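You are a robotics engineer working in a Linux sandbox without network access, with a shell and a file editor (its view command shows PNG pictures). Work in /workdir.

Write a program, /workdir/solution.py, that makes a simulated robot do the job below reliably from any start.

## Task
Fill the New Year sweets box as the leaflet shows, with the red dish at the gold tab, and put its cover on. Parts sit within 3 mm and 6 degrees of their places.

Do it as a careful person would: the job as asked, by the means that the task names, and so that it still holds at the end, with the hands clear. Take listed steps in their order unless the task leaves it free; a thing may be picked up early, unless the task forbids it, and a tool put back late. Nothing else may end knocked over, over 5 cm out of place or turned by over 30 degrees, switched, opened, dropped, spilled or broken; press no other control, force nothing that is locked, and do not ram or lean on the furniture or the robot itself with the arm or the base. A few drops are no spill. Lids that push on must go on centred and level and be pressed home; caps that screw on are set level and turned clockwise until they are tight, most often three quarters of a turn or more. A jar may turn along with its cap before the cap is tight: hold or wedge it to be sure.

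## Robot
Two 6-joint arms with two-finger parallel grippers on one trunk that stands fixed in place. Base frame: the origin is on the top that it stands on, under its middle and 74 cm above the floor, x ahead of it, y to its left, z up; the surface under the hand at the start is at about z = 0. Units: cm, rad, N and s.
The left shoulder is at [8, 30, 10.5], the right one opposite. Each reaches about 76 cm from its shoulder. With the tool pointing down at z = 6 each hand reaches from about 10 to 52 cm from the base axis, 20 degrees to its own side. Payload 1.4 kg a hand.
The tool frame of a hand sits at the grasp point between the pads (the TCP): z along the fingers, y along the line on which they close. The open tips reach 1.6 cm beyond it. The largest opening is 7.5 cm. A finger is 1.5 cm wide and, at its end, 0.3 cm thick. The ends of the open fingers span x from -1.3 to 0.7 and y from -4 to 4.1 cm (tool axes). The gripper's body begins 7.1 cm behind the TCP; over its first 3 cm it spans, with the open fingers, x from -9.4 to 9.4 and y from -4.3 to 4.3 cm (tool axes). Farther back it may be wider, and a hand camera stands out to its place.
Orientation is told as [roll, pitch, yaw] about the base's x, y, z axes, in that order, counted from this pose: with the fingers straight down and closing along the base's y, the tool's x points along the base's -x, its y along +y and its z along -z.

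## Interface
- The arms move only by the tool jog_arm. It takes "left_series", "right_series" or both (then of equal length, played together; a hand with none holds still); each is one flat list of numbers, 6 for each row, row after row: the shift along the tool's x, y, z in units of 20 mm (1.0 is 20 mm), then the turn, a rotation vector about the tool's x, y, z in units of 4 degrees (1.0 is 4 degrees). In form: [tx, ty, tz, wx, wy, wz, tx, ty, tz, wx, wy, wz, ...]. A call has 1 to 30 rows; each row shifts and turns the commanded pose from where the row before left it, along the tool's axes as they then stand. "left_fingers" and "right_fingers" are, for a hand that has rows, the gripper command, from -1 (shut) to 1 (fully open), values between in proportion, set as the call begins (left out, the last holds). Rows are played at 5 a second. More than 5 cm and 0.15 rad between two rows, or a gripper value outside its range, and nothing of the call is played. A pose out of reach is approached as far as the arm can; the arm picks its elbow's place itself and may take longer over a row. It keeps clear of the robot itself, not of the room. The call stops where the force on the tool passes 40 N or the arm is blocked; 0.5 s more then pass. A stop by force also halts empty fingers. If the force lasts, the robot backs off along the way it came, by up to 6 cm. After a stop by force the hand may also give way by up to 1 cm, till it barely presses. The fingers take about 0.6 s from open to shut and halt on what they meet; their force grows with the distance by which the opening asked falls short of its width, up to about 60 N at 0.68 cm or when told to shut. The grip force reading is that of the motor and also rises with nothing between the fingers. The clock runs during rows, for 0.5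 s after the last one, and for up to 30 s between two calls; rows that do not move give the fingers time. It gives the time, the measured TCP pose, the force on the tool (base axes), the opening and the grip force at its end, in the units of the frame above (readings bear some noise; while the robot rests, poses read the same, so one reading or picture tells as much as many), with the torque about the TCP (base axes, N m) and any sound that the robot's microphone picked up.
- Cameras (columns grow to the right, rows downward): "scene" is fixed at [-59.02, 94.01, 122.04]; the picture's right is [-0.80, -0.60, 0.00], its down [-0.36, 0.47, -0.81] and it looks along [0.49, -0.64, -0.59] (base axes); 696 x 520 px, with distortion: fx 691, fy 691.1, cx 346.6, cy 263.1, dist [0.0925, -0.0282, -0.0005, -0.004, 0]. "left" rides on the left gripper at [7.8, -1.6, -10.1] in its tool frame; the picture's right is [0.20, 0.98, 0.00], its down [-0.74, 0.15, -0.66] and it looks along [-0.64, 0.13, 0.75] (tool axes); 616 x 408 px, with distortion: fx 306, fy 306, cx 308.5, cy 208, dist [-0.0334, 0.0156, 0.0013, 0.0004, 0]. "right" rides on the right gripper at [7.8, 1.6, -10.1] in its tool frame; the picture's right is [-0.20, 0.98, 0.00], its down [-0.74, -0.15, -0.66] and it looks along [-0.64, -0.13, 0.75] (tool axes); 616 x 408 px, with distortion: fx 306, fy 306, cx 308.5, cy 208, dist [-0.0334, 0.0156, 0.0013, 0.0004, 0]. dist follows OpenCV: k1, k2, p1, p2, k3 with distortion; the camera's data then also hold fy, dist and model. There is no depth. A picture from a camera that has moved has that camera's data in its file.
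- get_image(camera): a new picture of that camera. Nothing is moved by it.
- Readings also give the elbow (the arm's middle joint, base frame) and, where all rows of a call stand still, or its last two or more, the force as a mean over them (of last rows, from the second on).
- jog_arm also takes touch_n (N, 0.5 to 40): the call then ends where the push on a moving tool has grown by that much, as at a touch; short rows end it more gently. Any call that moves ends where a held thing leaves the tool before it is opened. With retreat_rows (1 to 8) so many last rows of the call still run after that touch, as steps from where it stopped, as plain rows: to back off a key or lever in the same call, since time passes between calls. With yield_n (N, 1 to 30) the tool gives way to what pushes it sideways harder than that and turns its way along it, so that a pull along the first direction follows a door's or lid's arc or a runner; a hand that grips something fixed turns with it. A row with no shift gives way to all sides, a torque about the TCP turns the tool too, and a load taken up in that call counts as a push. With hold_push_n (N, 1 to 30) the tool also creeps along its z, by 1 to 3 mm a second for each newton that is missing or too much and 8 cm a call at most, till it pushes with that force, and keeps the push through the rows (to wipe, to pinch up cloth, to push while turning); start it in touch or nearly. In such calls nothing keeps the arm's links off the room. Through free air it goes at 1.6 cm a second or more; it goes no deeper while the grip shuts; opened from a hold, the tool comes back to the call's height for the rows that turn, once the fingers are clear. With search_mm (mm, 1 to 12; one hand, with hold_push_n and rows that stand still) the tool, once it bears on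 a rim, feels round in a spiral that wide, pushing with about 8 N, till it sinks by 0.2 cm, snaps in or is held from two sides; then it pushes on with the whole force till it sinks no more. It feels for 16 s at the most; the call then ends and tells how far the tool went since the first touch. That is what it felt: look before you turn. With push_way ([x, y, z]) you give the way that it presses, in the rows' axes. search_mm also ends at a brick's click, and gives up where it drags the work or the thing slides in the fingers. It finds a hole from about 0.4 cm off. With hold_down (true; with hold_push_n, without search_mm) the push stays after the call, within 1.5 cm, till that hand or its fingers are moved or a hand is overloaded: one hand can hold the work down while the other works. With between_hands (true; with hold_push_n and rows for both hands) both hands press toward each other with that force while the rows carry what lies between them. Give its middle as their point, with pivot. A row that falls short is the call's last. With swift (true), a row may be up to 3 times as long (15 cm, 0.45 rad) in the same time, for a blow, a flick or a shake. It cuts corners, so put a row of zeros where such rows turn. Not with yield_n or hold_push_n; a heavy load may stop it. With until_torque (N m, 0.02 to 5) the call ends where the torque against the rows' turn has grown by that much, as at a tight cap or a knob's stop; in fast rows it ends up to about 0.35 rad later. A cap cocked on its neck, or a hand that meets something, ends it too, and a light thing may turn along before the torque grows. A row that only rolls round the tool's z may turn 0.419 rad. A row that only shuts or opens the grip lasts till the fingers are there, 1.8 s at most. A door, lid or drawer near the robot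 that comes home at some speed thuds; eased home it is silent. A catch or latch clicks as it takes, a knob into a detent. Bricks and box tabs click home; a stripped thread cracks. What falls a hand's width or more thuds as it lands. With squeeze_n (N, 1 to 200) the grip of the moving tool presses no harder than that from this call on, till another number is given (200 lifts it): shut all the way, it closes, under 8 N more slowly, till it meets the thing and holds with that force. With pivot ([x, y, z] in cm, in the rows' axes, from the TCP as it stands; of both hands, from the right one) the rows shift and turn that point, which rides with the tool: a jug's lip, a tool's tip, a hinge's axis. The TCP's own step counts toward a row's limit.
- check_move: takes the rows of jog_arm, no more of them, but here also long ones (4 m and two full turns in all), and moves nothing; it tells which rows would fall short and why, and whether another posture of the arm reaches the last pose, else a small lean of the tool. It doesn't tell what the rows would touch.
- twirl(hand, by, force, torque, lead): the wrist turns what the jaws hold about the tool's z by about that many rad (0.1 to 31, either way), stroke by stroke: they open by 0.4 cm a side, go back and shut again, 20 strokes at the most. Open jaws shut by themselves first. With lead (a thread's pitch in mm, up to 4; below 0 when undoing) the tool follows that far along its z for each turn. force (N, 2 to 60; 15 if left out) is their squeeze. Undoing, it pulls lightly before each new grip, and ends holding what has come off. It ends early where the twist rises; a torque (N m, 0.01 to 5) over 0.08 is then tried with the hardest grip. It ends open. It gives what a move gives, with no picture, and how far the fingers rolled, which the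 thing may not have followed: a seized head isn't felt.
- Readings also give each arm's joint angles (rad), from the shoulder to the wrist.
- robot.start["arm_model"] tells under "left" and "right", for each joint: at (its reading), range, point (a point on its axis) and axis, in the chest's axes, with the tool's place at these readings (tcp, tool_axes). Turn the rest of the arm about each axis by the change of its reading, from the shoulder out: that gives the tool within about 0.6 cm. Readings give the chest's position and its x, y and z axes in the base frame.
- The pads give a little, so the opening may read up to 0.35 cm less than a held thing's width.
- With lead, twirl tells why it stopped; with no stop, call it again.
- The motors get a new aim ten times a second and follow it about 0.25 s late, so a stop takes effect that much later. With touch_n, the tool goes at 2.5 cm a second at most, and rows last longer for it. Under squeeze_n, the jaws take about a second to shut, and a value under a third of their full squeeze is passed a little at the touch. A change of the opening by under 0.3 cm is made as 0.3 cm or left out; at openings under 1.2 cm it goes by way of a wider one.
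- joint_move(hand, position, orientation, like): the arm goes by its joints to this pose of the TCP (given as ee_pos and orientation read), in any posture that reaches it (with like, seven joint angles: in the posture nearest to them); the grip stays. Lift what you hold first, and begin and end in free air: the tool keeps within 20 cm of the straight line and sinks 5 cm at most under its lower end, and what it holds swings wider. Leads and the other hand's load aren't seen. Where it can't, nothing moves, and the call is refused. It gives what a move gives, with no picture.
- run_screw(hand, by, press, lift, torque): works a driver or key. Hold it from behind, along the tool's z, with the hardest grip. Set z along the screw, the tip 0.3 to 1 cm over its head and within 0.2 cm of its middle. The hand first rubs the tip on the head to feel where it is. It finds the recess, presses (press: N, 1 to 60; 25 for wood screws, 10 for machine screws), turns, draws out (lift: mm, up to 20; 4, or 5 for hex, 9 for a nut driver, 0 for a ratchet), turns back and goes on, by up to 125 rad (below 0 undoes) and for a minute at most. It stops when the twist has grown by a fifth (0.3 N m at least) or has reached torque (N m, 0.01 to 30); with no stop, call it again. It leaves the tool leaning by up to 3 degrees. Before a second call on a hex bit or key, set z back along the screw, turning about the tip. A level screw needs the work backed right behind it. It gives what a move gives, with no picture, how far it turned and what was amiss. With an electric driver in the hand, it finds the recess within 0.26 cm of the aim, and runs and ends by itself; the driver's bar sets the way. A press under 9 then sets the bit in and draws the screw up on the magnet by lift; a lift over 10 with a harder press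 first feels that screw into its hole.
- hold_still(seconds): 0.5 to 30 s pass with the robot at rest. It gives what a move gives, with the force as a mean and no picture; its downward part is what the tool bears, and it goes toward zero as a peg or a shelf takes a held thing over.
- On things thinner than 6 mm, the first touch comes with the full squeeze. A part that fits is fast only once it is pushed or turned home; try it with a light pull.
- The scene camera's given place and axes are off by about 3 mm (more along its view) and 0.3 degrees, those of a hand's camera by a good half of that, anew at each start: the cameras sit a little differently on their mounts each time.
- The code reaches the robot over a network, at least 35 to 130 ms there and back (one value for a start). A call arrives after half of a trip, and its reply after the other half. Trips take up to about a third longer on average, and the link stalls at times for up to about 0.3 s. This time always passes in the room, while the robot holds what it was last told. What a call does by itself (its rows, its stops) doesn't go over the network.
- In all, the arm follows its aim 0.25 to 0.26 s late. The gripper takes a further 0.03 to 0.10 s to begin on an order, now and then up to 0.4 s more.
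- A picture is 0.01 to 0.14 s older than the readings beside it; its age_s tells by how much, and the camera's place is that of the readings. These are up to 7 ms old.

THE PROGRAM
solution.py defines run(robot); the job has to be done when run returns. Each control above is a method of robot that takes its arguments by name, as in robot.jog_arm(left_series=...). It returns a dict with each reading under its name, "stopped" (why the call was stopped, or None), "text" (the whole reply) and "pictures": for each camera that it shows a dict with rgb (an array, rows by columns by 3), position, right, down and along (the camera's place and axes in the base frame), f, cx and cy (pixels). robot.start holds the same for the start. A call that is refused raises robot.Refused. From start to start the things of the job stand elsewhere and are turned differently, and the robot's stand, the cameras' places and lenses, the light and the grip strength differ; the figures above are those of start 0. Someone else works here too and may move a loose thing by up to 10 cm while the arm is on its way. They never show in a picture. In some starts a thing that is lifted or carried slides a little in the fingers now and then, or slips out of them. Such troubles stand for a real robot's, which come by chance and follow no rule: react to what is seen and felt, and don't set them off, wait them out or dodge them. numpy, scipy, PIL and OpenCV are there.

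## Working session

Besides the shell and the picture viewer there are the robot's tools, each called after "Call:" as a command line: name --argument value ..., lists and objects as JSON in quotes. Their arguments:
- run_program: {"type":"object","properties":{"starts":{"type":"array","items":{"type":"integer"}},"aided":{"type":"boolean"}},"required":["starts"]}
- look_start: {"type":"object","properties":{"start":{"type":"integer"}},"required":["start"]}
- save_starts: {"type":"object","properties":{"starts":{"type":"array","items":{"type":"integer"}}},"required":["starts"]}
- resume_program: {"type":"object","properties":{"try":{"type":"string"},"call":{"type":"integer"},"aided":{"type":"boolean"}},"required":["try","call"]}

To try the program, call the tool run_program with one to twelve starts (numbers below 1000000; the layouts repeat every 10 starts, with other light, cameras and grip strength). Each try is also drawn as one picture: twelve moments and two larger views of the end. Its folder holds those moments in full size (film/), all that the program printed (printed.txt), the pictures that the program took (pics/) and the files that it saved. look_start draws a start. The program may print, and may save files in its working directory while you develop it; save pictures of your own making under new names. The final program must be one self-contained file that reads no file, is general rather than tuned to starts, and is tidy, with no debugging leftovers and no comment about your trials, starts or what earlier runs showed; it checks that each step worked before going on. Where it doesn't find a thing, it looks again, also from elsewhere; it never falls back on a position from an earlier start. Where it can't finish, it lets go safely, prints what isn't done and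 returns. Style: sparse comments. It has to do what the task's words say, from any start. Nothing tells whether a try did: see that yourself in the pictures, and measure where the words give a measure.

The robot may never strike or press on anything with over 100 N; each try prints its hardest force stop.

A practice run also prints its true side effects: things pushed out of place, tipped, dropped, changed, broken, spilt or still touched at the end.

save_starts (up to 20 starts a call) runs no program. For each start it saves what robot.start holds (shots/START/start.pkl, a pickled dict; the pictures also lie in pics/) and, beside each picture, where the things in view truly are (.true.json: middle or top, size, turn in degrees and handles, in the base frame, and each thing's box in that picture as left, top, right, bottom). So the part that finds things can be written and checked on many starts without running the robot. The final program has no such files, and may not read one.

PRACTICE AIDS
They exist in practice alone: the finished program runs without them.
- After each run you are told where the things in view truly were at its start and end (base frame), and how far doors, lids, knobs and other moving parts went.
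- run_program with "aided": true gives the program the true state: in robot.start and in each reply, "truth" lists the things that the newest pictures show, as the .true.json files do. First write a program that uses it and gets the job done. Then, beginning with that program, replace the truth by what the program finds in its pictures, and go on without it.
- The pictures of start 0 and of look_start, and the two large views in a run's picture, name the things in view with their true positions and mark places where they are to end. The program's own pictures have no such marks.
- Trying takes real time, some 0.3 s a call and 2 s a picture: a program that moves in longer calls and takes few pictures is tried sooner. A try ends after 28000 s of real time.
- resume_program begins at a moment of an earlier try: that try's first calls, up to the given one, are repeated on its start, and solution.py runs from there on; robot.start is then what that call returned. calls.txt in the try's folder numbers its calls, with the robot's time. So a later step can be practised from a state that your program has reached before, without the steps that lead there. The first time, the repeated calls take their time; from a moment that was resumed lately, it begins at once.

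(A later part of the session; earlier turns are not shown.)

```bash
cd /workdir; cat src/a_geo.py src/b_chain.py src/b_hand.py src/c_shapes.py
```

```text
"""Fills the New Year sweets box and puts its cover on. Lengths are in cm, angles in rad."""
import functools
import itertools

import cv2
import numpy as np

UP = np.array([0., 0., 1.])
FINGERS_DOWN = np.diag([-1., 1., -1.])


class Trouble(Exception):
    """A step did not work."""


class Slipped(Trouble):
    """The held thing has left the fingers."""


# ---------------------------------------------------------------- geometry

def rotation(vector):
    return cv2.Rodrigues(np.asarray(vector, float))[0]


def rotation_vector(R):
    return cv2.Rodrigues(np.ascontiguousarray(R))[0].ravel()


def about_z(angle):
    return rotation([0, 0, angle])


def wrap(angle):
    return (angle + np.pi) % (2 * np.pi) - np.pi


def pose(position=(0, 0, 0), R=None):
    T = np.eye(4)
    T[:3, 3] = position
    if R is not None:
        T[:3, :3] = R
    return T


def upright(x, y, yaw, z=0.):
    return pose([x, y, z], about_z(yaw))


def yaw_of(T):
    return np.arctan2(T[1, 0] - T[0, 1], T[0, 0] + T[1, 1])


def lean_of(T):
    return np.arccos(np.clip(T[2, 2], -1, 1))


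def raised(T, height, way=UP):
    return pose(height * way) @ T


def inv(T):
    return pose(-T[:3, :3].T @ T[:3, 3], T[:3, :3].T)


def apply(T, points):
    return points @ T[:3, :3].T + T[:3, 3]


def nudged(T, change):
    return T @ pose(change[:3], rotation(change[3:]))


def difference(A, B):
    D = inv(A) @ B
    return np.r_[D[:3, 3], rotation_vector(D[:3, :3])]


def length(vectors):
    return np.linalg.norm(vectors, axis=-1)


def ramp(x, low, high):
    return np.clip((x - low) / (high - low), 0, 1)


def circle(radius, corners=48):
    angles = np.arange(corners) * 2 * np.pi / corners
    return radius * np.c_[np.cos(angles), np.sin(angles)]


def at_height(points, z):
    return np.concatenate([points, np.full(points.shape[:-1] + (1,), z)], -1)


# ---------------------------------------------------------------- the arm

class Chain:
    """Kinematics. Joints: azimuth, shoulder, elbow, wrist pitch, wrist side tilt, roll."""

    def __init__(self, start, side):
        model, used = start['arm_model'][side], [0, 1, 3, 4, 5, 6]
        chest = np.array(start['chest position'])
        self.home = np.array(model['at'])[used]
        self.limits = np.array(model['range'])[used]
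        self.points = p = np.array(model['point'])[used] + chest
        axes = np.array(model['axis'])[used]
        self.axes = a = axes / length(axes)[:, None]
        u, _, vt = np.linalg.svd(np.array(model['tool_axes']).T)
        self.tool = pose(np.array(model['tcp']) + chest, u @ vt)
        wrist = p[5] + a[5] * ((p[4] - p[5]) @ a[5])
        self.wrist = apply(inv(self.tool), wrist)
        self.outward = np.cross(a[1], UP)
        self.links = [self.planar(v) for v in (p[1] - p[0], p[2] - p[1], p[3] - p[2], wrist - p[3])]

    def planar(self, vector):
        return complex(vector[2], vector @ self.outward)

    def frames(self, q):
        motions = [pose(p - R @ p, R) for p, R in zip(self.points, map(rotation, self.axes * (q - self.home)[:, None]))]
        return list(itertools.accumulate(motions, np.matmul))

    def forward(self, q):
        return self.frames(q)[-1] @ self.tool

    def inverse(self, T):
        wrist = apply(T, self.wrist) - self.points[0]
        azimuth = np.arctan2(wrist[1], wrist[0]) - np.arctan2(self.outward[1], self.outward[0])
        R = about_z(-azimuth) @ T[:3, :3] @ self.tool[:3, :3].T
        pitch_axis, side_axis, roll_axis = self.axes[[1, 4, 5]]
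        pointing = R @ roll_axis
        handed = pitch_axis @ np.cross(side_axis, roll_axis)
        side = np.arcsin(np.clip(pitch_axis @ pointing * np.sign(handed), -1, 1))
        side -= np.arctan(pitch_axis @ roll_axis / handed)
        sideways = rotation(side_axis * side)
        pitch = np.angle(self.planar(pointing) / self.planar(sideways @ roll_axis))
        roll = rotation_vector((rotation(pitch_axis * pitch) @ sideways).T @ R) @ roll_axis
        foot, upper, fore, hand = self.links
        span = complex(wrist[2], np.hypot(*wrist[:2])) - foot - hand * np.exp(1j * pitch)
        cosine = (abs(span) ** 2 - abs(upper) ** 2 - abs(fore) ** 2) / (2 * abs(upper) * abs(fore))
        if abs(cosine) > 1:
            return None
        bend = np.arccos(cosine)
        rise = np.angle(span) - np.angle(abs(upper) + abs(fore) * np.exp(1j * bend))
        shoulder = rise - np.angle(upper)
        elbow = rise + bend - np.angle(fore) - shoulder
        q = self.home + [azimuth * self.axes[0][2], shoulder, elbow, pitch - shoulder - elbow, side, roll]
        middle = self.limits.mean(1)
        return middle + wrap(q - middle)

    def margin(self, q):
        return min((q - self.limits[:, 0]).min(), (self.limits[:, 1] - q).min())


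# Sections of a finger in tool axes: z, back x, front x, thickness at the back and at the front.
FINGER = np.array([[1.6, -.5, .9, .25, .25], [-1.27, -2.75, .78, .4, .66], [-5.45, -6.2, .75, .9, 2.4], [-7.1, -9.4, .75, 1.2, 2.4]])
BITE = np.array([-.1, 0, .9])
FULL_OPENING = 7.5
BODY = np.array([*itertools.product((-9.4, -4, 1.5), (-5, 0, 5), (-7.1, -10)),
                 *itertools.product((-11, -4.4, 2), (-4, 4), (-14, -19)),
                 *itertools.product((6.8, 10), (0, 3.4), (-9, -12.5))])


def finger_sections(opening, side):
    return np.array([[[back, side * opening / 2, z], [front, side * opening / 2, z],
                      [front, side * (opening / 2 + thick), z], [back, side * (opening / 2 + thin), z]]
                     for z, back, front, thin, thick in FINGER])


def finger_tips(opening):
    sections = np.hstack([finger_sections(opening, side)[:2] for side in (1, -1)])
    return np.vstack([sections[0] + (sections[1] - sections[0]) * share for share in (0, .15, .3)])


def hand_points(opening):
    points = [BODY]
    for side in (1, -1):
        sections = finger_sections(opening, side)
        points += [a + (b - a) * share for a, b in zip(sections, sections[1:]) for share in np.linspace(0, 1, 6)]
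    return np.vstack(points)


class Arm:
    """Moves one arm. Joint vectors are motor readings; poses are corrected by offsets and shift."""

    def __init__(self, robot, side):
        self.robot, self.side = robot, side
        self.chain = Chain(robot.start, side)
        self.offsets, self.shift, self.lag = np.zeros(6), np.zeros(3), np.zeros(6)
        self.note(robot.start)
        self.aim, self.gripping = self.q, False

    def note(self, reply):
        roll, pitch, yaw = reply[self.side + '_orientation']
        R = about_z(yaw) @ rotation([0, pitch, 0]) @ rotation([roll, 0, 0]) @ FINGERS_DOWN
        self.reading = pose(reply[self.side + '_ee_pos'], R)
        q = self.chain.inverse(self.reading)
        self.q = np.array(reply[self.side + '_joint angles'])[[0, 1, 3, 4, 5, 6]] if q is None else q
        self.opening, self.support = reply[self.side + '_opening'], reply[self.side + '_wrist_force'][2]
        self.reply = reply  #dbg

    @property
    def base(self):
        return self.chain.points[0][:2] + self.shift[:2]

    def polar(self, point):
        x, y = point[:2] - self.base
        return np.hypot(x, y), np.arctan2(y, x)

    def cartesian(self, radius, azimuth, z):
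        return np.r_[self.base + radius * np.array([np.cos(azimuth), np.sin(azimuth)]), z]

    def tool(self, q=None):
        return pose(self.shift) @ self.chain.forward((self.q if q is None else q) + self.offsets)

    def joints(self, T, margin=.03):
        q = self.chain.inverse(pose(-self.shift) @ T)
        if q is None or self.chain.margin(q - self.offsets) < margin:
            return None
        return q - self.offsets

    def series(self, path, start):
        poses = [self.chain.forward(q) for q in [start, *path]]
        steps = np.array([difference(a, b) for a, b in zip(poses, poses[1:])])
        return {self.side + '_series': (steps / ([2] * 3 + [np.radians(4)] * 3)).ravel().tolist()}

    def can_follow(self, path):
        coarse = path[::-1][::len(path) // 30 + 1][::-1]
        return 'every row is in reach' in self.robot.check_move(**self.series(coarse, self.aim))

    def play(self, path, pace=3., **options):
        """Follows the joint vectors and comes to rest. Returns False if the arm was stopped or fell short."""
        rows = []
        for a, b in zip([self.aim, *path], path):
            step = difference(self.chain.forward(a), self.chain.forward(b))
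            count = int(max(length(step[:3]) / pace, length(step[3:]) / .125, np.abs(b - a).max() / .125)) + 1
            rows += [a + (b - a) * (i + 1) / count for i in range(count)]
        rows.append(rows[-1])
        for first in range(0, len(rows), 30):
            part = rows[first:first + 30]
            reply = self.robot.jog_arm(**self.series(part, self.aim), **options)
            self.note(reply)
            stopped = reply['stopped'] or any('out of reach' in key for key in reply)
            self.aim = self.q if stopped else part[-1]
            if stopped: debug('STOP', reply['stopped'], [(k, reply[k]) for k in reply if 'reach' in k], self.tool()[:3, 3], self.opening)  #dbg
            if self.gripping and (self.opening < .08 or 'left the tool' in (reply['stopped'] or '')):
                raise Slipped('it has slipped out of the fingers')
            if stopped:
                return False
        return True

    def grip(self, opening):
        self.gripping = False
        if abs(opening - self.opening) > .15:
            self.play([self.aim] * 4, **{self.side + '_fingers': 2 * opening / FULL_OPENING - 1})
        self.gripping = opening == 0

    def reach(self, T):
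        q = self.joints(T, .005)
        if q is None:
            raise Trouble('a pose is out of reach')
        return q

    def arrive(self, T, tolerance=.08, tries=4):
        """Comes down on T, every joint always from the same side, so that friction's lag repeats and is learnt."""
        q = self.reach(T)
        run_up = self.reach(raised(T, .8)) - q
        run_up[1:4] = np.sign(run_up[1:4]) * np.maximum(np.abs(run_up[1:4]), .018)
        run_up[[0, 4, 5]] = .016
        for _ in range(tries):
            if not self.play([q + run_up - self.lag] * 2 + [q - self.lag]):
                return False
            miss = self.tool()[:3, 3] - T[:3, 3]
            self.lag = np.clip(self.lag + .75 * (self.q - q), -.06, .06)
            debug('  arrive', miss * 10, self.lag * 1e3)  #dbg
            if length(miss * [1, 1, .4]) < tolerance:
                break
        return True

    def lower(self, T, step=.8, way=UP):
        """Goes down to T in short steps, or until it bears on something. Returns how far above T the tool stayed."""
        height, in_air = (self.tool() - T)[:3, 3] @ way, self.support
        for rest in [*np.linspace(height, 0, int(abs(height) / step) + 2)[1:], 0, 0]:
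            goal = raised(T, rest, way)
            q = self.reach(goal)
            free = self.play([q - self.lag], pace=.5)
            miss, bearing = (self.tool() - goal)[2, 3], self.support - in_air > 2.5
            debug('  lower', round(rest, 2), (self.tool() - goal)[:3, 3] * 10, self.reply[self.side + '_wrist_force'], self.opening)  #dbg
            if not free or miss > (.35 if bearing else 1.) or rest == 0 and (bearing or miss < .25):
                break
            self.lag = self.lag + (.4 if rest else .7) * (self.q - q)
        return (self.tool() - T)[:3, 3] @ way

    def rise(self, height, way=UP):
        start = self.tool()
        path = [self.joints(raised(start, h, way), .005) for h in np.linspace(0, height, int(height) + 2)[1:]]
        path = list(itertools.takewhile(lambda q: q is not None, path))
        return bool(path) and self.play([q - self.lag * [1, 0, 0, 0, 1, 1] for q in path])


# ---------------------------------------------------------------- the things of the job

SECTORS = ('red', 'green', 'blue', 'yellow', 'white', 'pink')  # anticlockwise from the tab, as on the leaflet
STEPS = ('red', 'blue', 'green', 'pink', 'white', 'yellow', 'purple', 'cover')
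FLOOR, FLANGE, DIVIDER, BOX_WALL = .97, 1.06, 2.16, 3.
DISH_HEIGHT, DISH_FILL, DISH_WALL, DISH_CHAMFER, DISH_CENTRE = 3.2, 1.5, .3, .43, 8.25

AWAY, FACING = -1, 1
# An edge counts where the face 'shown' is turned to the eye and the face 'hidden' away; 'into' points into its colour.
EDGE = np.dtype([('point', float, 3), ('along', float, 3), ('shown', float, 3), ('hidden', float, 3), ('into', float, 3),
                 ('weight', float), ('colour', 'U8')])


def edge(corners, z, side, when, colour, weight=1., step=.35, top=True, closed=True, bevel=0.):
    """Samples of a level edge, seen when its side face (outer: 1, inner: -1) is AWAY from or FACING the eye."""
    samples = []
    for a, b in zip(corners, np.roll(corners, -1, 0) if closed else corners[1:]):
        along = np.r_[(b - a) / length(b - a), 0]
        outward = side * np.cross(along, UP)
        face = np.cos(bevel) * outward + np.sin(bevel) * UP
        faces = (10 * UP, face) if when == AWAY else (face, 0 * UP)
        count = max(1, round(length(b - a) / step))
        samples += [(np.r_[a + (b - a) * (i + .5) / count, z], along, *faces, -outward if top else UP, weight, colour)
                    for i in range(count)]
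    return np.array(samples, EDGE)


def corner_edge(outline, index, colour):
    """Samples of a dish's upright corner, seen when it bounds the dish in the picture."""
    before, corner, after = at_height(np.roll(outline, 1 - index, 0)[:3], 0)
    ways = [(end - corner) / length(end - corner) for end in (before, after)]
    faces = [np.cross(UP, ways[0]), np.cross(ways[1], UP)]
    return np.array([(corner + z * UP, UP, faces[i], faces[1 - i], ways[i], 1., colour)
                     for i in range(2) for z in np.linspace(.7, DISH_HEIGHT - .3, 9)], EDGE)


def side_planes(corners):
    sides = np.roll(corners, -1, 0) - corners
    normals = np.c_[sides[:, 1], -sides[:, 0]] / length(sides)[:, None]
    return normals, (normals * corners).sum(1)


def outside(planes, points):
    return (points[:, :2] @ planes[0].T - planes[1]).max(1)


class Shape:
    """A convex tray, perhaps with a knob (radius, top), and the edges by which it is recognised."""

    def __init__(self, outline, hollow, height, fill, edges, knob=None, opaque=True):
        self.outline, self.height, self.fill, self.knob, self.opaque = outline, height, fill, knob, opaque
        self.outer, self.inner = side_planes(outline), side_planes(hollow)
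        self.edges = np.concatenate(edges)
        self.rim = self.edges[self.edges['point'][:, 2] >= height]
        self.sweets = at_height(np.vstack([hollow * share for share in (.3, .5, .7)]), fill + .3)
        around = edge(outline, 0, 1, AWAY, '', step=1.2)['point'][:, :2]
        around = np.vstack([around, outline])
        self.hull = np.vstack([at_height(around, 0), at_height(around, height), at_height(around / 2, 0)])

    def clearance(self, points, with_knob=True):
        body = np.maximum(outside(self.outer, points), points[:, 2] - self.height)
        gaps = np.maximum(body, np.minimum(-outside(self.inner, points), points[:, 2] - self.fill))
        if self.knob and with_knob:
            gaps = np.minimum(gaps, np.maximum(length(points[:, :2]) - self.knob[0], points[:, 2] - self.knob[1]))
        return gaps.min()

    def hides(self, points, eye, margin):
        if not self.opaque:
            return np.zeros(len(points), bool)
        rays, z = eye - points, points[:, 2]
        within = (outside(self.outer, points) < -.1) & (z < self.height - .05) & (z > -.05)
        at_rim = points + rays * ((self.height - z) / np.maximum(rays[:, 2], 1e-6))[:, None]
        normals, offsets = self.outer
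        gap = np.c_[points[:, :2] @ normals.T - offsets, z - self.height, -z] - margin
        rate = np.c_[rays[:, :2] @ normals.T, rays[:, 2], -rays[:, 2]]
        crossing = -gap / np.where(np.abs(rate) < 1e-9, 1e-9, rate)
        enters = np.where(rate < 0, crossing, 0).max(1).clip(0)
        leaves = np.where(rate >= 0, crossing, 1).min(1)
        buried = (z < self.fill - .3) & (margin > 0)
        return np.where(within, buried | (outside(self.inner, at_rim) > -.12), leaves > enters + .01)


def sector_outline(inset=0.):
    """Corners of a sector dish about its middle; x points away from the box's axis."""
    outer, inner, gap = 12. - inset, 4.5 + inset, .27 + inset
    half_angle = np.pi / 6 - np.arcsin(gap / outer)
    angles = np.linspace(-half_angle, half_angle, 7)
    half_width = inner * np.tan(np.pi / 6) - gap / np.cos(np.pi / 6)
    arc = outer * np.c_[np.cos(angles), np.sin(angles)]
    return np.vstack([[inner, -half_width], arc, [inner, half_width]]) - [DISH_CENTRE, 0]


def dish_edges(outer, inner, sole, height, colour):
    foot = edge(outer, DISH_CHAMFER, 1, FACING, colour, .7, top=False)
    foot['hidden'] = (foot['shown'] - UP) / 5
    return [edge(outer, height, 1, AWAY, colour), edge(outer, height, 1, FACING, colour, .4),
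            edge(inner, height, -1, AWAY, colour), edge(inner, height, -1, FACING, colour, .6),
            edge(inner, DISH_FILL, -1, FACING, colour, .3, top=False),
            foot, edge(sole, 0, 1, FACING, colour, .7, top=False, bevel=-.785)]


def sector_shape(colour):
    outer, inner = sector_outline(), sector_outline(DISH_WALL)
    edges = dish_edges(outer, inner, sector_outline(DISH_CHAMFER), DISH_HEIGHT, colour)
    return Shape(outer, inner, DISH_HEIGHT, DISH_FILL, edges + [corner_edge(outer, index, colour) for index in (0, 1, -2, -1)])


def round_shape():
    edges = dish_edges(circle(4., 72), circle(3.68, 72), circle(4. - DISH_CHAMFER, 72), 3., 'purple') + [edge(circle(.775, 20), 5., 1, AWAY, 'gold')]
    return Shape(circle(4., 24), circle(3.68, 24), 3., DISH_FILL, edges, knob=(.78, 5.))


def box_shape():
    flange, outer, inner = circle(13.4, 120), circle(12.6, 120), circle(12.205, 120)
    edges = [edge(outer, BOX_WALL, 1, AWAY, 'box', step=.7), edge(inner, BOX_WALL, -1, AWAY, 'box', step=.7),
             edge(inner, FLOOR, -1, FACING, 'box', step=.7, top=False),
             edge(flange, FLANGE, 1, FACING, 'box', .15, step=.7, top=False), edge(flange, 1.17, 1, AWAY, 'box', .5, step=.7),
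             edge(circle(4.338, 64), DIVIDER, 1, AWAY, 'gold'), edge(circle(4.157, 64), DIVIDER, -1, AWAY, 'gold')]
    for k, side in itertools.product(range(6), (1, -1)):
        divider = np.array([[4.9, side * .092], [11.9, side * .092]]) @ about_z(np.pi / 6 + k * np.pi / 3)[:2, :2].T
        edges.append(edge(divider, DIVIDER, -side, AWAY, 'gold', step=.5, closed=False))
    return Shape(circle(12.6), circle(12.2), BOX_WALL, DIVIDER, edges)


def cover_shape():
    edges = [edge(circle(13.235, 120), 5.635, 1, AWAY, 'glass', step=.7, bevel=.785),
             edge(circle(13.48, 120), 5.29, 1, FACING, 'glass', step=.7, bevel=.785),
             edge(circle(13.29, 120), -.03, -1, FACING, 'glass', .7, step=.7, top=False),
             edge(circle(1.25, 36), 8.22, 1, AWAY, 'gold'), edge(circle(1.605, 36), 5.73, 1, FACING, 'gold', bevel=.6)]
    return Shape(circle(13.35), circle(1., 4), 5.6, 5.6, edges, knob=(1.3, 8.3), opaque=False)


SYMMETRY = {**dict.fromkeys(SECTORS, 2 * np.pi), 'box': np.pi / 3, 'purple': 1e-3, 'cover': 1e-3}
SHAPES = {**{name: sector_shape(name) for name in SECTORS},
          'purple': round_shape(), 'box': box_shape(), 'cover': cover_shape()}
```

```bash
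cd /workdir; cat src/d_vision.py
```

```text
# ---------------------------------------------------------------- pictures

# Hue, half width and least saturation, in a picture balanced so that the table is grey.
HUES = {'red': (4, 15, .3), 'green': (135, 32, .16), 'blue': (222, 20, .24), 'yellow': (43, 11, .38),
        'pink': (-22, 20, .14), 'purple': (272, 24, .2), 'box': (0, 16, .35), 'gold': (40, 13, .38),
        'orange': (23, 9, .5), 'mint': (105, 35, .06), 'nut': (22, 12, .3), 'cream': (42, 18, .08)}
CONTENTS = {'red': 'yellow', 'green': 'cream', 'blue': 'white', 'yellow': 'red', 'white': 'orange',
            'pink': 'mint', 'purple': 'nut', 'box': 'dark'}


def table_colour(rgb):
    values = rgb[::3, ::3].reshape(-1, 3) + 1.
    warm, cool = np.log(values[:, 0] / values[:, 1]), np.log(values[:, 2] / values[:, 1])
    table = (values[:, 1] > 90) & (values.max(1) < 250) & (warm > -.07) & (warm < .2) & (cool > -.35) & (cool < -.04)
    if table.mean() < .03:
        return np.array([190., 182, 153])
    return np.percentile(values[table, 1], 65) * np.exp([np.median(warm[table]), 0, np.median(cool[table])])


def sample(image, pixels):
    flat = pixels.reshape(len(pixels), -1, 2).astype(np.float32)
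    values = cv2.remap(image, flat[..., 0], flat[..., 1], cv2.INTER_LINEAR, borderMode=cv2.BORDER_REPLICATE)
    return values.reshape(pixels.shape[:-1] + image.shape[2:])


def camera_pose(picture):
    u, _, vt = np.linalg.svd(np.array([picture['right'], picture['down'], picture['along']]).T)
    return pose(picture['position'], u @ vt)


class View:
    def __init__(self, picture, camera):
        self.picture, self.camera, self.maps = picture, camera, {}
        balanced = picture['rgb'] / table_colour(picture['rgb'])
        self.image = cv2.GaussianBlur(balanced.astype(np.float32), (0, 0), .6)
        unclipped = self.image * (1 + .1 * ramp(picture['rgb'].astype(np.float32), 244, 254))
        self.hsv = cv2.cvtColor(unclipped, cv2.COLOR_RGB2HSV)
        self.glare = (ramp(picture['rgb'].min(2), 200, 235) * ramp(self.image.min(2), 1.1, 1.25)).astype(np.float32)
        self.free = np.zeros(self.image.shape[:2], np.float32)
        self.free[3:-3, 3:-3] = 1

    def unveil(self):
        """Takes the glass cover's haze and tint out of the colours."""
        darkest = cv2.erode(cv2.blur(self.image.min(2), (3, 3)), np.ones((41, 41), np.uint8))
        haze = cv2.blur(np.minimum(darkest, .22), (20, 20))
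        clear = np.maximum(self.image * np.float32([1.04, 1, .97]) - haze[..., None], 1e-3)
        self.hsv = cv2.cvtColor(clear, cv2.COLOR_RGB2HSV) * np.float32([1, 1.3, 1])

    def pixels(self, points):
        """Projects points given in the camera's frame."""
        p = self.picture
        k1, k2, p1, p2, k3 = p['dist']
        a, b = np.moveaxis(points[..., :2] / np.maximum(points[..., 2:], 1e-3), -1, 0)
        r2 = np.minimum(a * a + b * b, 3.)
        radial = 1 + r2 * (k1 + r2 * (k2 + r2 * k3))
        return np.stack([p['f'] * (a * radial + 2 * p1 * a * b + p2 * (r2 + 2 * a * a)) + p['cx'],
                         p['fy'] * (b * radial + p1 * (r2 + 2 * b * b) + 2 * p2 * a * b) + p['cy']], -1)

    def blank(self, points, margin=0):
        """Takes the outline of a convex body, given in the camera's frame, out of the picture."""
        hull = cv2.convexHull(np.round(self.pixels(points).clip(-5000, 5000)).astype(np.int32))
        cv2.fillConvexPoly(self.free, hull, 0)
        if margin:
            cv2.polylines(self.free, [hull], True, 0, 2 * margin)

    def read(self, image, points):
        """Values at points of the base frame; zero where they are not in sight."""
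        local = apply(inv(self.camera), points)
        ahead = (local[..., 2] > 2) & (np.abs(local[..., :2]).max(-1) < 1.2 * local[..., 2])
        return sample(image * self.free, self.pixels(local)) * ahead

    def map(self, colour):
        if colour not in self.maps:
            hue, saturation, value = np.moveaxis(self.hsv, 2, 0)
            red, green, blue = np.moveaxis(self.image, 2, 0)
            if colour == 'white':
                share = ramp(saturation, .3, .18) * ramp(value, .45, .7) * (.35 + .65 * ramp(blue - red, -.02, .04))
            elif colour == 'dark':
                share = ramp(value, .6, .4) * ramp(saturation, .45, .3)
            elif colour == 'glass':
                share = cv2.GaussianBlur(np.log((green + .02) / (red + .02)), (0, 0), 1.1).clip(-.25, .25)
            else:
                middle, width, least = HUES[colour]
                share = ramp(np.abs((hue - middle + 180) % 360 - 180), 1.25 * width, .75 * width)
                share = share * ramp(saturation, .7 * least, 1.3 * least) * ramp(value, .08, .18)
            self.maps[colour] = share.astype(np.float32)
        return self.maps[colour]

    def profile(self, colour, pixels):
        """Colours, and their likeness to the given one, averaged over the last axis of pixels."""
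        likeness = sample(self.map(colour), pixels).mean(2)
        if colour == 'glass':
            return 10 * likeness[..., None] * np.ones(3), np.ones_like(likeness)
        return sample(self.image, pixels).mean(2), np.maximum(likeness, sample(self.glare, pixels).mean(2))


def in_sight(view, shape, T, own_points, others):
    """Which of the shape's points show; T and the others' poses are in the camera's frame."""
    points = apply(T, own_points)
    shown = (points[:, 2] > 2) & (np.abs(points[:, :2]).max(1) < 1.2 * points[:, 2])
    shown &= (sample(view.free, view.pixels(points)) > .99) & ~shape.hides(own_points, inv(T)[:3, 3], -.03)
    for other, place in others:
        if other is not shape and shown.any():
            local = inv(place)
            shown[shown] = ~other.hides(apply(local, points[shown]), local[:3, 3], .15)
    return shown


def visible_edges(view, parts, T, others):
    """The edges that show of parts (shape, its edges, its pose on the whole), in the frame of the whole."""
    others, found = [*others, *[(shape, T @ place) for shape, _, place in parts]], []
    for shape, edges, place in parts:
        rays = inv(T @ place)[:3, 3] - edges['point']
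        rays /= length(rays)[:, None]
        edges = edges[((edges['shown'] * rays).sum(1) > .18) & ((edges['hidden'] * rays).sum(1) < .03)]
        edges = edges[in_sight(view, shape, T @ place, edges['point'], others)]
        edges['point'] = apply(place, edges['point'])
        edges['along'], edges['into'] = edges['along'] @ place[:3, :3].T, edges['into'] @ place[:3, :3].T
        found.append(edges)
    return np.concatenate(found)


def match_edges(view, edges, T, reach):
    """Seeks each edge along its normal in the picture. Returns pixels, normals and strengths."""
    points = apply(T, edges['point'])
    pixels = view.pixels(points)
    along = view.pixels(points + .02 * edges['along'] @ T[:3, :3].T) - pixels
    along /= length(along)[:, None] + 1e-9
    normal = np.c_[along[:, 1], -along[:, 0]]
    into = view.pixels(points + .02 * edges['into'] @ T[:3, :3].T) - pixels
    normal *= np.where((into * normal).sum(1) < 0, -1, 1)[:, None]
    along[edges['colour'] == 'glass'] *= 2.5
    steps = np.arange(-reach - 1.5, reach + 1.6, .5)
    grid = (pixels[:, None, None] + steps[:, None, None] * normal[:, None, None]
            + np.array([-1.2, 0, 1.2])[:, None] * along[:, None, None])
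    colours, likeness = np.zeros(grid.shape[:2] + (3,)), np.zeros(grid.shape[:2])
    for colour in set(edges['colour']):
        chosen = edges['colour'] == colour
        colours[chosen], likeness[chosen] = view.profile(colour, grid[chosen])
    lit = likeness * colours.max(2)
    slope = length(colours[:, 2:] - colours[:, :-2])
    before, peak, after = slope[:, 1:-3], slope[:, 2:-2], slope[:, 3:-1]
    free = sample(view.free, grid[:, :, 1]) > .99
    strength = ramp(lit[:, 6:] - lit[:, :-6], 0, .1) * likeness[:, 6:] * ramp(peak, .015, .08)
    strength *= (peak >= before) & (peak > after) & free[:, 6:] & free[:, :-6]
    offset = steps[3:-3] + .25 * np.clip((before - after) / np.minimum(before - 2 * peak + after, -1e-9), -1, 1)
    best = np.arange(len(edges)), (strength * np.exp(-.5 * (offset / (.6 * reach)) ** 2)).argmax(1)
    return pixels + offset[best][:, None] * normal, normal, strength[best]


class Fit:
    """A pose in the camera's frame, refined on the picture's edges from a guess with the given spread."""

    def __init__(self, view, parts, guess, others, spread, reach):
        self.pose, self.quality, self.count, self.merit = guess, 0., 0., 0.
        self.expected = 0  #dbg
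        prior = np.diag(1 / np.square(spread))
        T, pixels_per_cm = guess, view.picture['f'] / length(guess[:3, 3])
        first = max(min(reach * pixels_per_cm, 24), 3)
        for span in [*np.geomspace(first, 2, round(2.6 * np.log(first / 2)) + 1), 2]:
            edges = visible_edges(view, parts, T, others)
            if len(edges) < 12:
                return
            found, normal, strength = match_edges(view, edges, T, span)

            def misses(place):
                return ((view.pixels(apply(place, edges['point'])) - found) * normal).sum(1)

            for _ in range(3):
                miss = misses(T)
                slopes = np.stack([misses(nudged(T, change)) - miss for change in 1e-4 * np.eye(6)], 1) / 1e-4
                weight = strength * edges['weight'] / (1 + (miss / (.25 * span)) ** 2) ** 1.5 / (.35 * span) ** 2
                evidence = slopes.T @ (slopes * weight[:, None])
                T = nudged(T, -np.linalg.solve(evidence + prior, slopes.T @ (weight * miss) + prior @ difference(guess, T)))
        agreeing = (np.abs(misses(T)) < np.where(edges['colour'] == 'glass', 1.5, 1)) & (strength > .2)
        self.edges, self.agreeing = edges, agreeing  #dbg
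        self.pose, self.count = T, edges['weight'] @ agreeing
        self.quality = self.count / edges['weight'].sum()
        self.merit = self.quality * self.count
        self.covariance = 4 * np.linalg.inv(evidence + 1e-3 * np.eye(6))


def stencil(corners, angle, cell, half, filled):
    image = np.zeros((2 * half + 1,) * 2, np.uint8)
    points = np.round((corners @ about_z(angle)[:2, :2].T / cell + half) * 16).astype(np.int32)
    if filled:
        cv2.fillPoly(image, [points], 255, cv2.LINE_AA, 4)
    else:
        cv2.polylines(image, [points], True, 255, 1, cv2.LINE_AA, 4)
    return (image / image.sum()).astype(np.float32)


@functools.cache
def templates(name):
    """Cell size, half width in cells, and for each angle the stencils of rim, core and surroundings."""
    cell, angles = .7 if name == 'box' else .35, [0.]
    if name in SECTORS:
        lines, angles = [sector_outline(inset) for inset in (.25, 1.9, -.8)], np.radians(np.arange(0, 360, 8))
    else:
        lines = [circle(radius) for radius in {'box': (12.5, 8.5, 14.8), 'cover': (9, 1, 4), 'purple': (3.85, 2.2, 4.8)}[name]]
    half = int(length(np.vstack(lines)).max() / cell) + 2
    return cell, half, {angle: [stencil(line, angle, cell, half, i == 1) for i, line in enumerate(lines)] for angle in angles}


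def search(view, name, frame, span):
    """Template search for a thing that stands on the frame's plane. Returns (score, pose), best first."""
    (cell, half, stencils), height = templates(name), SHAPES[name].height
    xs, ys = [cell * np.arange(-int(reach / cell) - half, int(reach / cell) + half + 1) for reach in np.broadcast_to(span, 2)]
    grid = np.stack(np.meshgrid(xs, ys), -1)

    def layer(image, level):
        return view.read(image, apply(frame, at_height(grid, level)))

    if name == 'cover':
        glass = ramp(view.map('glass'), -.02, .025) * ramp(view.hsv[..., 1], .2, .12)
        on_rim, in_core = .4 * layer(glass, height), 1.6 * layer(view.map('gold'), 7.6)
        on_halo = ramp(layer(view.hsv[..., 1], 7.), .15, .3)
    else:
        own, contents = view.map(name), view.map(CONTENTS[name])
        on_rim, in_core = cv2.GaussianBlur(layer(own, height), (0, 0), .7), layer(contents - own, height - .5)
        on_halo = np.minimum(layer(own, height), layer(own, 0))
        if name == 'white':
            on_rim, in_core = .4 * on_rim, 2 * in_core
            on_halo = .4 * on_halo + 1.5 * np.minimum(layer(contents, height), layer(contents, 0))
        on_rim = on_rim + .25 * (1 - layer(view.free, height))
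    layers, peaks, kept = [image.astype(np.float32) for image in (on_rim, in_core / 2, -on_halo)], [], []
    for angle, three in stencils.items():
        score = sum(cv2.matchTemplate(image, one, cv2.TM_CCORR) for image, one in zip(layers, three))
        row, column = np.unravel_index(score.argmax(), score.shape)
        peaks.append((float(score[row, column]), xs[column + half], ys[row + half], angle))
    for score, x, y, angle in sorted(peaks, reverse=True):
        if all(abs(wrap(angle - a)) > .5 or np.hypot(x - u, y - v) > 3 for _, u, v, a in kept):
            kept.append((score, x, y, angle))
    return [(score, frame @ upright(x, y, angle)) for score, x, y, angle in kept[:4]]
```

```bash
cd /workdir; cat src/e_world.py src/z_debug.py; cat t15.py brief2.sh check.py inject.py edit.py
```

```text
# ---------------------------------------------------------------- what stands where

LEAFLET_WIDTH, LEAFLET_HEIGHT = 42., 30.
LEAFLET_UP = np.array([np.sin(.49), 0, np.cos(.49)])
TAB = at_height(np.mgrid[13.9:14.9:.3, -1.2:1.3:.4].reshape(2, -1).T, .6)
MODEL_ERROR = np.diag(np.square([.07, .07, .07, .004, .004, .008]))
CALIBRATION_SPREAD = np.r_[[.08] * 6, [3.] * 3, [.15] * 3, [.003] * 3]


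def find_leaflet(view):
    """Pose of the middle of the standing leaflet's front foot, or None."""
    paper = np.log((view.image[..., 2] + .02) / (view.image[..., 0] + .02)).clip(0, .25) * ramp(view.hsv[..., 2], .45, .7)
    paper = cv2.GaussianBlur(paper, (0, 0), 1.5)
    rings = []
    for grow in (-.9, 1.2):
        y, low, high = LEAFLET_WIDTH / 2 + grow, -grow, LEAFLET_HEIGHT + grow
        ring = edge(np.array([[-y, low], [y, low], [y, high], [-y, high]]), 0, 1, AWAY, '', step=3.5)['point']
        rings.append(ring[:, :1] * [0, 1, 0] + ring[:, 1:2] * LEAFLET_UP)
    feet = at_height(np.mgrid[35:80:1., -65:45:1.].reshape(2, -1).T, 0)
    best = (.03, None)
    for yaw in np.radians(np.arange(-40, 41, 4)):
        inner, outer = [view.read(paper, feet[:, None] + ring @ about_z(yaw).T).mean(1) for ring in rings]
        i = (inner - outer).argmax()
        best = max(best, (inner[i] - outer[i], upright(*feet[i, :2], yaw)), key=lambda found: found[0])
    debug('leaflet', best[0])  #dbg
    return best[1]


def leaflet_clearance(points):
    ahead = points @ np.cross(LEAFLET_UP, [0, 1, 0])
    return np.maximum(ahead, np.abs(points[:, 1]) - LEAFLET_WIDTH / 2).min()


def seat_of(name):
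    """Where a part belongs, in the box's frame."""
    if name in SECTORS:
        return upright(0, 0, SECTORS.index(name) * np.pi / 3) @ pose([DISH_CENTRE, 0, FLOOR])
    return pose([0, 0, FLANGE if name == 'cover' else FLOOR])


def turned_like(name, place, model):
    """The place; for a round thing, turned about its axis as the model is."""
    return place if name in SECTORS else place @ upright(0, 0, yaw_of(inv(place) @ model))


def offset(name, target, place):
    return difference(turned_like(name, target, place), place)


def standing(T, covariance):
    """The measured pose T, drawn toward standing level on the table."""
    bound = [2, 3, 4]
    miss = difference(T, upright(*T[:2, 3], yaw_of(T)))[bound]
    both = covariance[np.ix_(bound, bound)] + np.diag(np.square([.1, .005, .005]))
    return nudged(T, covariance[:, bound] @ np.linalg.solve(both, miss))


class Stay:
    """A thing's time at one place on the table, with its sightings by the hand camera."""

    def __init__(self, place, anchor=None):
        self.place, self.anchor, self.sightings = np.r_[place[:2, 3], yaw_of(place)], anchor, []


class World:
    """Keeps the things' poses and calibrates the arm on them.

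    A thing stands on the table (stays), is seated (in_box), is held, or else lies askew.
    """

    def __init__(self, robot, arm):
        self.robot, self.arm = robot, arm
        self.given_mount = inv(arm.reading) @ camera_pose(robot.start['pictures'][arm.side])
        self.mount_error = np.zeros(6)
        self.poses, self.stays, self.history, self.in_box, self.seen = {}, {}, [], {}, {}
        self.sure, self.handled, self.oriented, self.pictures = set(), set(), False, 0
        self.held, self.in_hand, self.leaflet = None, None, None

    @property
    def mount(self):
        return nudged(self.given_mount, self.mount_error)

    def overview(self, names):
        """Rough places from the scene camera."""
        picture = self.robot.get_image(camera='scene')['pictures']['scene']
        view = View(picture, camera_pose(picture))
        log_view(view, None, {})  #dbg
        if self.leaflet is None:
            self.leaflet = find_leaflet(view)
        for name in names:
            score, place = search(view, name, pose([30, -28, 0]), (36, 62))[0]
            if score > .82:
                self.poses[name] = place
                self.stays[name] = Stay(place, anchor=place[:2, 3].copy())

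    def clearance(self, points, without=()):
        gaps = [points[:, 2].min()]
        gaps += [SHAPES[name].clearance(apply(inv(place), points)) for name, place in self.poses.items()
                 if name not in without and name != self.held]
        if self.leaflet is not None:
            gaps.append(leaflet_clearance(apply(inv(self.leaflet), points)) - 1.2)
        return min(gaps)

    def loose(self):
        """The parts that have been handled and are neither seated nor known to stand on the table."""
        return self.handled - set(self.in_box) - set(self.stays)

    def topmost_on_box(self):
        near = [name for name in self.loose()
                if length((self.poses[name] - self.poses['box'])[:2, 3]) < (27 if name == 'cover' else 19)]
        return max(near, key=lambda name: (name == 'cover', self.poses[name][2, 3]), default=None)

    def hand_view(self):
        picture = self.robot.get_image(camera=self.arm.side)['pictures'][self.arm.side]
        q = self.arm.chain.inverse(camera_pose(picture) @ inv(self.given_mount))
        q = self.arm.q if q is None else q
        view = View(picture, self.arm.tool(q) @ self.mount)
        if 'cover' in self.handled:
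            view.unveil()
        view.free[-82:] = 0
        for side in (1, -1):
            sections = apply(inv(self.mount), finger_sections(self.arm.opening, side))
            for lower, upper, margin in zip(sections, sections[1:], (4, 7, 10)):
                view.blank(np.vstack([lower, upper]), margin)
        return view, q

    def obstacles(self, view, without):
        return [(SHAPES[name], inv(view.camera) @ self.poses[name]) for name in SHAPES if name in self.sure - set(without)]

    def fit(self, view, name, place, spread, reach):
        """Fits a thing near the place; the box is fitted together with the rims of the dishes in it."""
        inside = {other: seat for other, seat in self.in_box.items() if name == 'box' and other != 'cover'}
        parts = [(SHAPES[name], SHAPES[name].edges, pose())] + [(SHAPES[n], SHAPES[n].rim, seat) for n, seat in inside.items()]
        return Fit(view, parts, inv(view.camera) @ place, self.obstacles(view, [name, *inside]), spread, reach)

    def is_on_table(self, view, name, fit):
        T, slack = view.camera @ fit.pose, 1 if self.pictures > 4 else 5
        if name in self.handled and length((T - self.poses['box'])[:2, 3]) < 14:
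            return False
        return lean_of(T) < .07 * slack and abs(T[2, 3]) < (.3 + .03 * length(fit.pose[:3, 3])) * slack

    def is_credible(self, view, name, fit, quality=.5, count=45):
        if name == 'box' and fit.count > 120:
            quality = .3
        if fit.quality < quality or fit.count < count:
            return False
        if not (self.is_on_table(view, name, fit) or name in self.handled and 0 < (view.camera @ fit.pose)[2, 3] < 8):
            return False
        if name in ('box', 'cover'):
            return True
        shape = SHAPES[name]
        sweets = shape.sweets[in_sight(view, shape, fit.pose, shape.sweets, self.obstacles(view, [name]))]
        return len(sweets) > 3 and sample(view.map(CONTENTS[name]), view.pixels(apply(fit.pose, sweets))).mean() > .3

    def follow(self, view, name):
        """The fit of the held thing; None if it does not show."""
        fits = []
        for reach, shift, turn in ((.4, .3, .04), (1.2, 1., .2), (2.5, 1., .4)):
            if all(fit.quality < .65 for fit in fits):
                fits.append(self.fit(view, name, self.poses[name], [shift] * 3 + [turn] * 3, reach))
        debug('  follow', name, [f'{f.quality:.2f}/{f.count:.0f}' for f in fits])  #dbg
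        best = max(fits, key=lambda fit: fit.merit * (1.2 if fit is fits[0] else 1))
        return best if best.quality > .4 and best.count > 20 else None

    def guesses(self, view, name, centre, span, least):
        """Rough poses of a thing that stands on the table."""
        found = [place for score, place in search(view, name, upright(*centre, 0), span) if score > least]
        if name != 'box':
            return found
        yaw = yaw_of(self.poses[name]) if name in self.sure else 0
        found = [upright(*place[:2, 3], yaw + turn) for place in found for turn in (0, .35, -.35, .7, -.7)[:5 if self.in_box else 3]]
        return found + [place @ inv(seat) for dish, seat in self.in_box.items() if dish in SECTORS
                        for score, place in search(view, dish, upright(*centre, 0, FLOOR), span + 9)[:1] if score > .7]

    def askew_guesses(self, view, name, centre, span):
        """Rough poses of a thing that lies on others."""
        leans = [(0, 0, 1.), (0, 0, 3.5)] + [(lean, way, 2.5) for lean, ways in ((.35, 6), (.7, 8)) for way in np.arange(ways) * 2 * np.pi / ways]
        frames = [pose([*centre, z], rotation(about_z(way)[:, 0] * lean)) for lean, way, z in leans]
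        found = [match for frame in frames for match in search(view, name, frame, span)[:2]]
        return [place for score, place in sorted(found, key=lambda match: -match[0])[:8] if score > .45]

    def recognise(self, view, name, wanted):
        """The fit of a thing, near its last place or else farther off; None if it does not show."""
        fits = []

        def best():
            return max((fit for fit in fits if self.is_credible(view, name, fit)), key=lambda fit: fit.merit, default=None)

        if name in self.sure and self.pictures > 3:
            spread = (1, 1, .4, .03, .03, .15) if name in self.stays or name == 'box' else (.7, .7, .7, .1, .1, .1)
            fits.append(self.fit(view, name, self.poses[name], spread, .7))
            seat = self.poses['box'] @ seat_of(name)
            if name in self.handled and length((self.poses[name] - seat)[:2, 3]) < 6:
                seated = self.fit(view, name, seat, (.4, .4, .03, .003, .003, .03), .5 if name == 'cover' else .3)
                debug('  as seated', name, f'{seated.quality:.2f}/{seated.count:.0f}', f'{fits[0].quality:.2f}/{fits[0].count:.0f}')  #dbg
                if seated.merit > .75 * fits[0].merit and self.is_credible(view, name, seated, .45, 30):
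                    return seated
            if fits[0].quality > .6 and fits[0].count > 30:
                return fits[0]
        elif name != 'box' and self.pictures < 4:
            return None
        if name in self.sure:
            centre, span = self.poses[name][:2, 3], 13
        else:
            centre, span = apply(view.camera, np.array([0, 0, 1.2 * view.camera[2, 3]]))[:2], 28
        spread = (3, 3, 3, .1, .1, .3) if self.pictures < 5 else (2, 2, .6, .04, .04, .3)
        guesses = self.guesses(view, name, centre, span, .35 if wanted else .65)
        fits += [self.fit(view, name, guess, spread, 1.8 if name == 'box' else 1.2) for guess in guesses]
        if wanted and name in self.handled and (best() is None or best().quality < .7):
            fits += [self.fit(view, name, guess, (2, 2, 2, .25, .25, .3), 1.2) for guess in self.askew_guesses(view, name, centre, span)]
        if wanted: debug('  sought', name, [f'{f.quality:.2f}/{f.count:.0f}' for f in fits])  #dbg
        return best()

    def look(self, *wanted):
        """Takes a hand picture and updates what it shows. Returns the poses as measured in this picture."""
        view, q = self.hand_view()
        self.pictures += 1
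        fits = {}
        if self.held:
            self.poses[self.held] = self.arm.tool(q) @ self.in_hand
        for name in sorted(SHAPES, key=lambda name: (name != self.held, name != 'box')):
            if name == self.held:
                fit = self.follow(view, name)
            else:
                fit = (name in wanted or name not in self.in_box) and self.recognise(view, name, name in wanted)
            if fit:
                fits[name] = fit
                self.record(view, q, name, fit)
        self.calibrate()
        view.camera = self.arm.tool(q) @ self.mount
        if 'box' in fits and (not self.oriented or not self.in_box):
            self.orient_box(view, fits['box'])
        self.seen = {name: standing(view.camera @ fit.pose, fit.covariance) if name in self.stays else view.camera @ fit.pose
                     for name, fit in fits.items()}
        for name in self.handled & set(self.seen) - {self.held}:
            self.judge_seat(name)
        self.poses.update({name: self.poses['box'] @ seat for name, seat in self.in_box.items()})
        if self.held in self.seen:
            self.in_hand = inv(self.arm.tool(q)) @ self.seen[self.held]
        log_view(view, q, fits, self)  #dbg
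        return self.seen

    def judge_seat(self, name):
        miss = offset(name, self.seen.get('box', self.poses['box']) @ seat_of(name), self.seen[name])
        if length(miss[:2]) < 3: debug('seated?', name, miss[:3] * 10, np.degrees(miss[3:]))  #dbg
        self.in_box.pop(name, None)
        if length(miss[:2]) < .6 and -.8 < miss[2] < .45 and length(miss[3:]) < .07:
            self.in_box[name] = seat_of(name) @ upright(*np.clip(.6 * miss[[0, 1, 5]], [-.12, -.12, -.02], [.12, .12, .02]))

    def record(self, view, q, name, fit):
        self.sure.add(name)
        self.poses[name] = view.camera @ fit.pose
        if name == self.held or name in self.handled and not self.is_on_table(view, name, fit):
            self.stays.pop(name, None)
            return
        place, stay = standing(self.poses[name], fit.covariance), self.stays.get(name)
        distance = length(fit.pose[:3, 3])
        moved = length(place[:2, 3] - stay.place[:2]) if stay else np.inf
        jumped = moved > (.045 * distance if self.pictures > 4 else 8)
        if jumped and moved < np.inf and stay.sightings: debug('  new stay', name, moved)  #dbg
        if jumped or not stay.sightings:
            stay = Stay(place, stay.anchor if moved < 7 and not stay.sightings else None)
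        if not stay.sightings:
            self.history.append(stay)
        self.stays[name], self.poses[name] = stay, place
        covariance = fit.covariance + MODEL_ERROR * (distance / 20) ** 2
        stay.sightings.append((q, fit.pose, np.linalg.inv(np.linalg.cholesky(covariance)), SYMMETRY[name]))
        if name == 'box':
            self.oriented = self.oriented and not jumped
            self.poses.update({other: place @ seat for other, seat in self.in_box.items()})

    def orient_box(self, view, fit):
        """Tells the box's six like turns apart by the gold tab and by the sweets already in it."""
        marks = [('gold', TAB)] + [(CONTENTS[name], apply(seat, SHAPES[name].sweets)) for name, seat in self.in_box.items() if name in SECTORS]
        turns, others = [upright(0, 0, k * np.pi / 3) for k in range(6)], self.obstacles(view, ['box', *self.in_box])

        def likeness(colour, points, T):
            return np.mean(sample(view.map(colour), view.pixels(apply(T, points))) * in_sight(view, SHAPES['box'], T, points, others))

        scores = np.array([sum(likeness(*mark, fit.pose @ turn) for mark in marks) for turn in turns])
        second, best = np.sort(scores)[-2:]
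        if not self.oriented or scores.argmax(): debug('tab', scores)  #dbg
        if best > .35 + 1.3 * second:
            turn = turns[scores.argmax()]
            both = np.kron(np.eye(2), turn[:3, :3])
            fit.pose, fit.covariance = fit.pose @ turn, both.T @ fit.covariance @ both
            self.stays['box'].place[2] += yaw_of(turn)
            self.poses['box'] = self.poses['box'] @ turn
            self.oriented = True

    def calibrate(self):
        """Least squares for joint offsets, base shift, camera mount and the things' places, over all sightings."""
        arm, size = self.arm, 15 + 3 * len(self.history)
        for _ in range(4 if self.pictures < 8 else 2):
            normal, gradient = np.zeros((size, size)), np.zeros(size)
            for i, stay in enumerate(self.history):
                own = np.arange(15 + 3 * i, 18 + 3 * i)
                columns = np.r_[:15, own]
                for q, seen, whiten, symmetry in stay.sightings:
                    miss, slopes = self.sighting_miss(q, seen, upright(*stay.place), symmetry)
                    miss, slopes = whiten @ miss, whiten @ slopes
                    weight = 1 / (1 + miss @ miss / (16 if self.pictures > 4 else 4000))
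                    normal[np.ix_(columns, columns)] += weight * slopes.T @ slopes
                    gradient[columns] += weight * slopes.T @ miss
                normal[own, own] += .01
                if stay.anchor is not None:
                    miss = stay.place[:2] - stay.anchor
                    weight = 1 / (1 + miss @ miss / 4)
                    normal[own[:2], own[:2]] += weight
                    gradient[own[:2]] += weight * miss
            normal[:15, :15] += np.diag(CALIBRATION_SPREAD ** -2)
            gradient[:15] += np.r_[arm.offsets, arm.shift, self.mount_error] / CALIBRATION_SPREAD ** 2
            step = -np.linalg.solve(normal, gradient)
            arm.offsets, arm.shift, self.mount_error = arm.offsets + step[:6], arm.shift + step[6:9], self.mount_error + step[9:15]
            for stay, change in zip(self.history, step[15:].reshape(-1, 3)):
                stay.place += change
        for name, stay in self.stays.items():
            self.poses[name] = upright(*stay.place)

    def sighting_miss(self, q, seen, place, symmetry):
        arm = self.arm
        frames = [pose(arm.shift) @ frame for frame in arm.chain.frames(q + arm.offsets)]
        camera = frames[-1] @ arm.chain.tool @ self.mount
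        measured = camera @ seen
        spare = symmetry * round(wrap(yaw_of(measured) - yaw_of(place)) / symmetry)
        place = place @ upright(0, 0, spare)
        joint_axes = np.array([frame[:3, :3] @ axis for frame, axis in zip(frames, arm.chain.axes)])
        joint_points = np.array([apply(frame, point) for frame, point in zip(frames, arm.chain.points)])
        none, camera_axes = np.zeros((3, 3)), camera[:3, :3].T
        shifts = np.vstack([np.cross(joint_axes, measured[:3, 3] - joint_points), np.eye(3), camera_axes,
                            np.cross(camera_axes, measured[:3, 3] - camera[:3, 3]), -np.diag([1., 1, 0])])
        turns = np.vstack([joint_axes, none, none, camera_axes, -np.diag([0, 0, 1.])])
        return difference(place, measured), np.c_[shifts @ place[:3, :3], turns @ place[:3, :3]].T


import pickle, time
LOG = []
np.set_printoptions(precision=2, suppress=True, linewidth=220)
ROBOT = []
def debug(*a):
    with open('debug.txt', 'a') as f: print(*[round(float(x), 2) if isinstance(x, (float, np.floating)) else x for x in a], file=f)
def log_view(view, q, fits, w=None):
    e = dict(picture={k: v for k, v in view.picture.items() if k != 'rgb'}, camera=view.camera, q=q)
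    e['jpg'] = cv2.imencode('.png', view.picture['rgb'])[1]
    e['fits'] = {n: (f.pose, f.quality, f.count, f.expected) for n, f in fits.items()}
    if w:
        e.update(opening=w.arm.opening, poses=dict(w.poses), sure=set(w.sure), held=w.held, in_hand=w.in_hand, in_box=dict(w.in_box), cal=np.r_[w.arm.offsets, w.arm.shift, w.mount_error], mount=w.mount, leaflet=w.leaflet, n=w.pictures)
        debug('LOOK', len(LOG), 't', w.arm.reply['clock'], 'tcp', w.arm.tool(q)[:3, 3], ' '.join(f'{n}:{f.quality:.2f}/{f.count:.0f}' for n, f in fits.items()))
    LOG.append(e)
    with open('log.pkl', 'ab') as f: pickle.dump(e, f)
import sys, types
def _register():
    m = types.ModuleType(__name__); m.__dict__.update(globals()); sys.modules[__name__] = m
def save_state(job, tag):
    _register()
    robot = job.robot
    job.robot = job.arm.robot = job.world.robot = None
    pickle.dump(job, open(f'state_{tag}.pkl', 'wb'))
    job.robot = job.arm.robot = job.world.robot = robot
    debug('STATE', tag, 'clock', job.arm.reply['clock'], 'pictures', job.world.pictures)
def load_state(robot, path):
    _register()
    job = pickle.load(open(path, 'rb'))
    job.robot = job.arm.robot = job.world.robot = robot
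    return job
from dev import *
import dev,os
dev.debug=lambda *a:None
for d in sorted(glob.glob('runs/01[68]_*')):
  run=os.path.basename(d);L=load(run);j=job_of(run,[e for e in L if e.get("held")=="red"][0]);j.world.held=None;j.world.poses["red"][2,3]=0;out=[]
  for name in STEPS:
    if name not in j.world.poses: continue
    t=time.time()
    try: T,spot=j.plan(name)
    except Trouble as e: out.append(f'{name} {e}');continue
    g=inv(j.world.poses[name])@T
    out.append(f"{name[:3]} {round(np.degrees(np.arccos(-g[2,2])))}{'' if spot is None else 'S'} {time.time()-t:.0f}s")
  print(run,*out,sep=' | ')
#!/bin/bash
for d in runs/$1*; do echo "== $d $(cat $d/printed.txt | tail -3)"; grep "TROUBLE\|SLIP\|staged\|allowed\|STOP\|ROUTE\|new stay\|^bottom\|insert.* [34] \[\|DROP" $d/debug.txt -h | awk '!/^bottom/ || /^bottom/ {if ($0 ~ /^bottom/) {s=$0; gsub(/[\[\]]/," ",s); split(s,a," "); if (a[4]<3) next}; print}' | cut -c1-200; done
"""check.py: reads 'truly, at the end' lines on stdin or from file and prints seat errors"""
import re,sys,numpy as np
N={'ginger dish':0,'lotus seed dish':1,'coconut dish':2,'melon seed dish':3,'kumquat dish':4,'winter melon dish':5}
for line in sys.stdin:
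    T={m[0].strip():(np.array(eval(m[1])),float(m[2])) for m in re.findall(r'([a-z ]+) middle (\[[^]]*\]), turned (-?[\d.]+)',line)}
    if 'lacquer sweets box' not in T: continue
    c,y=T['lacquer sweets box'];a=np.radians(y-90);c=c[:2]-.9*np.array([np.cos(a),np.sin(a)]);out=[]
    for n,k in N.items():
        b=a+k*np.pi/3;p,t=T[n];out.append(f"{np.linalg.norm(p[:2]-c-8.25*np.array([np.cos(b),np.sin(b)]))*10:.1f}/{(t+90-np.degrees(b)+180)%360-180:.0f}/{p[2]}")
    for n in('peanut dish','sweets box cover'): out.append(f"{np.linalg.norm(T[n][0][:2]-c)*10:.1f}/{T[n][0][2]}")
    print(*out)
import random
_play = Arm.play
_rng = random.Random()
def play(self, path, pace=3., **o):
    if self.gripping and pace == 2.2 and len(path) > 4 and _rng.random() < P_DROP:
        k = max(1, int(len(path) * _rng.uniform(.3, 1.1)))
        _play(self, path[:k], pace)
        debug('DROP at', self.tool()[:3, 3])
        w = self.opening
        self.gripping = False
        _play(self, [self.aim] * 2, right_fingers=2 * (w + 1.5) / 7.5 - 1)
        _play(self, [self.aim] * 4, right_fingers=-1)
        self.gripping = True
        return _play(self, path[k:] or [self.aim], pace)
    return _play(self, path, pace, **o)
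Arm.play = play
def sub(path, *pairs):
    path='/workdir/src/'+path
    s=open(path).read()
    for a,b in pairs:
        if isinstance(a,tuple):
            assert s.count(a[0])==1,(path,a[0],s.count(a[0]))
            i=s.index(a[0]);j=s.index(a[1],i) if a[1] else len(s)
            s=s[:i]+b+s[j:]
        else:
            assert s.count(a)==1,(path,a,s.count(a))
            s=s.replace(a,b)
    open(path,'w').write(s)
```

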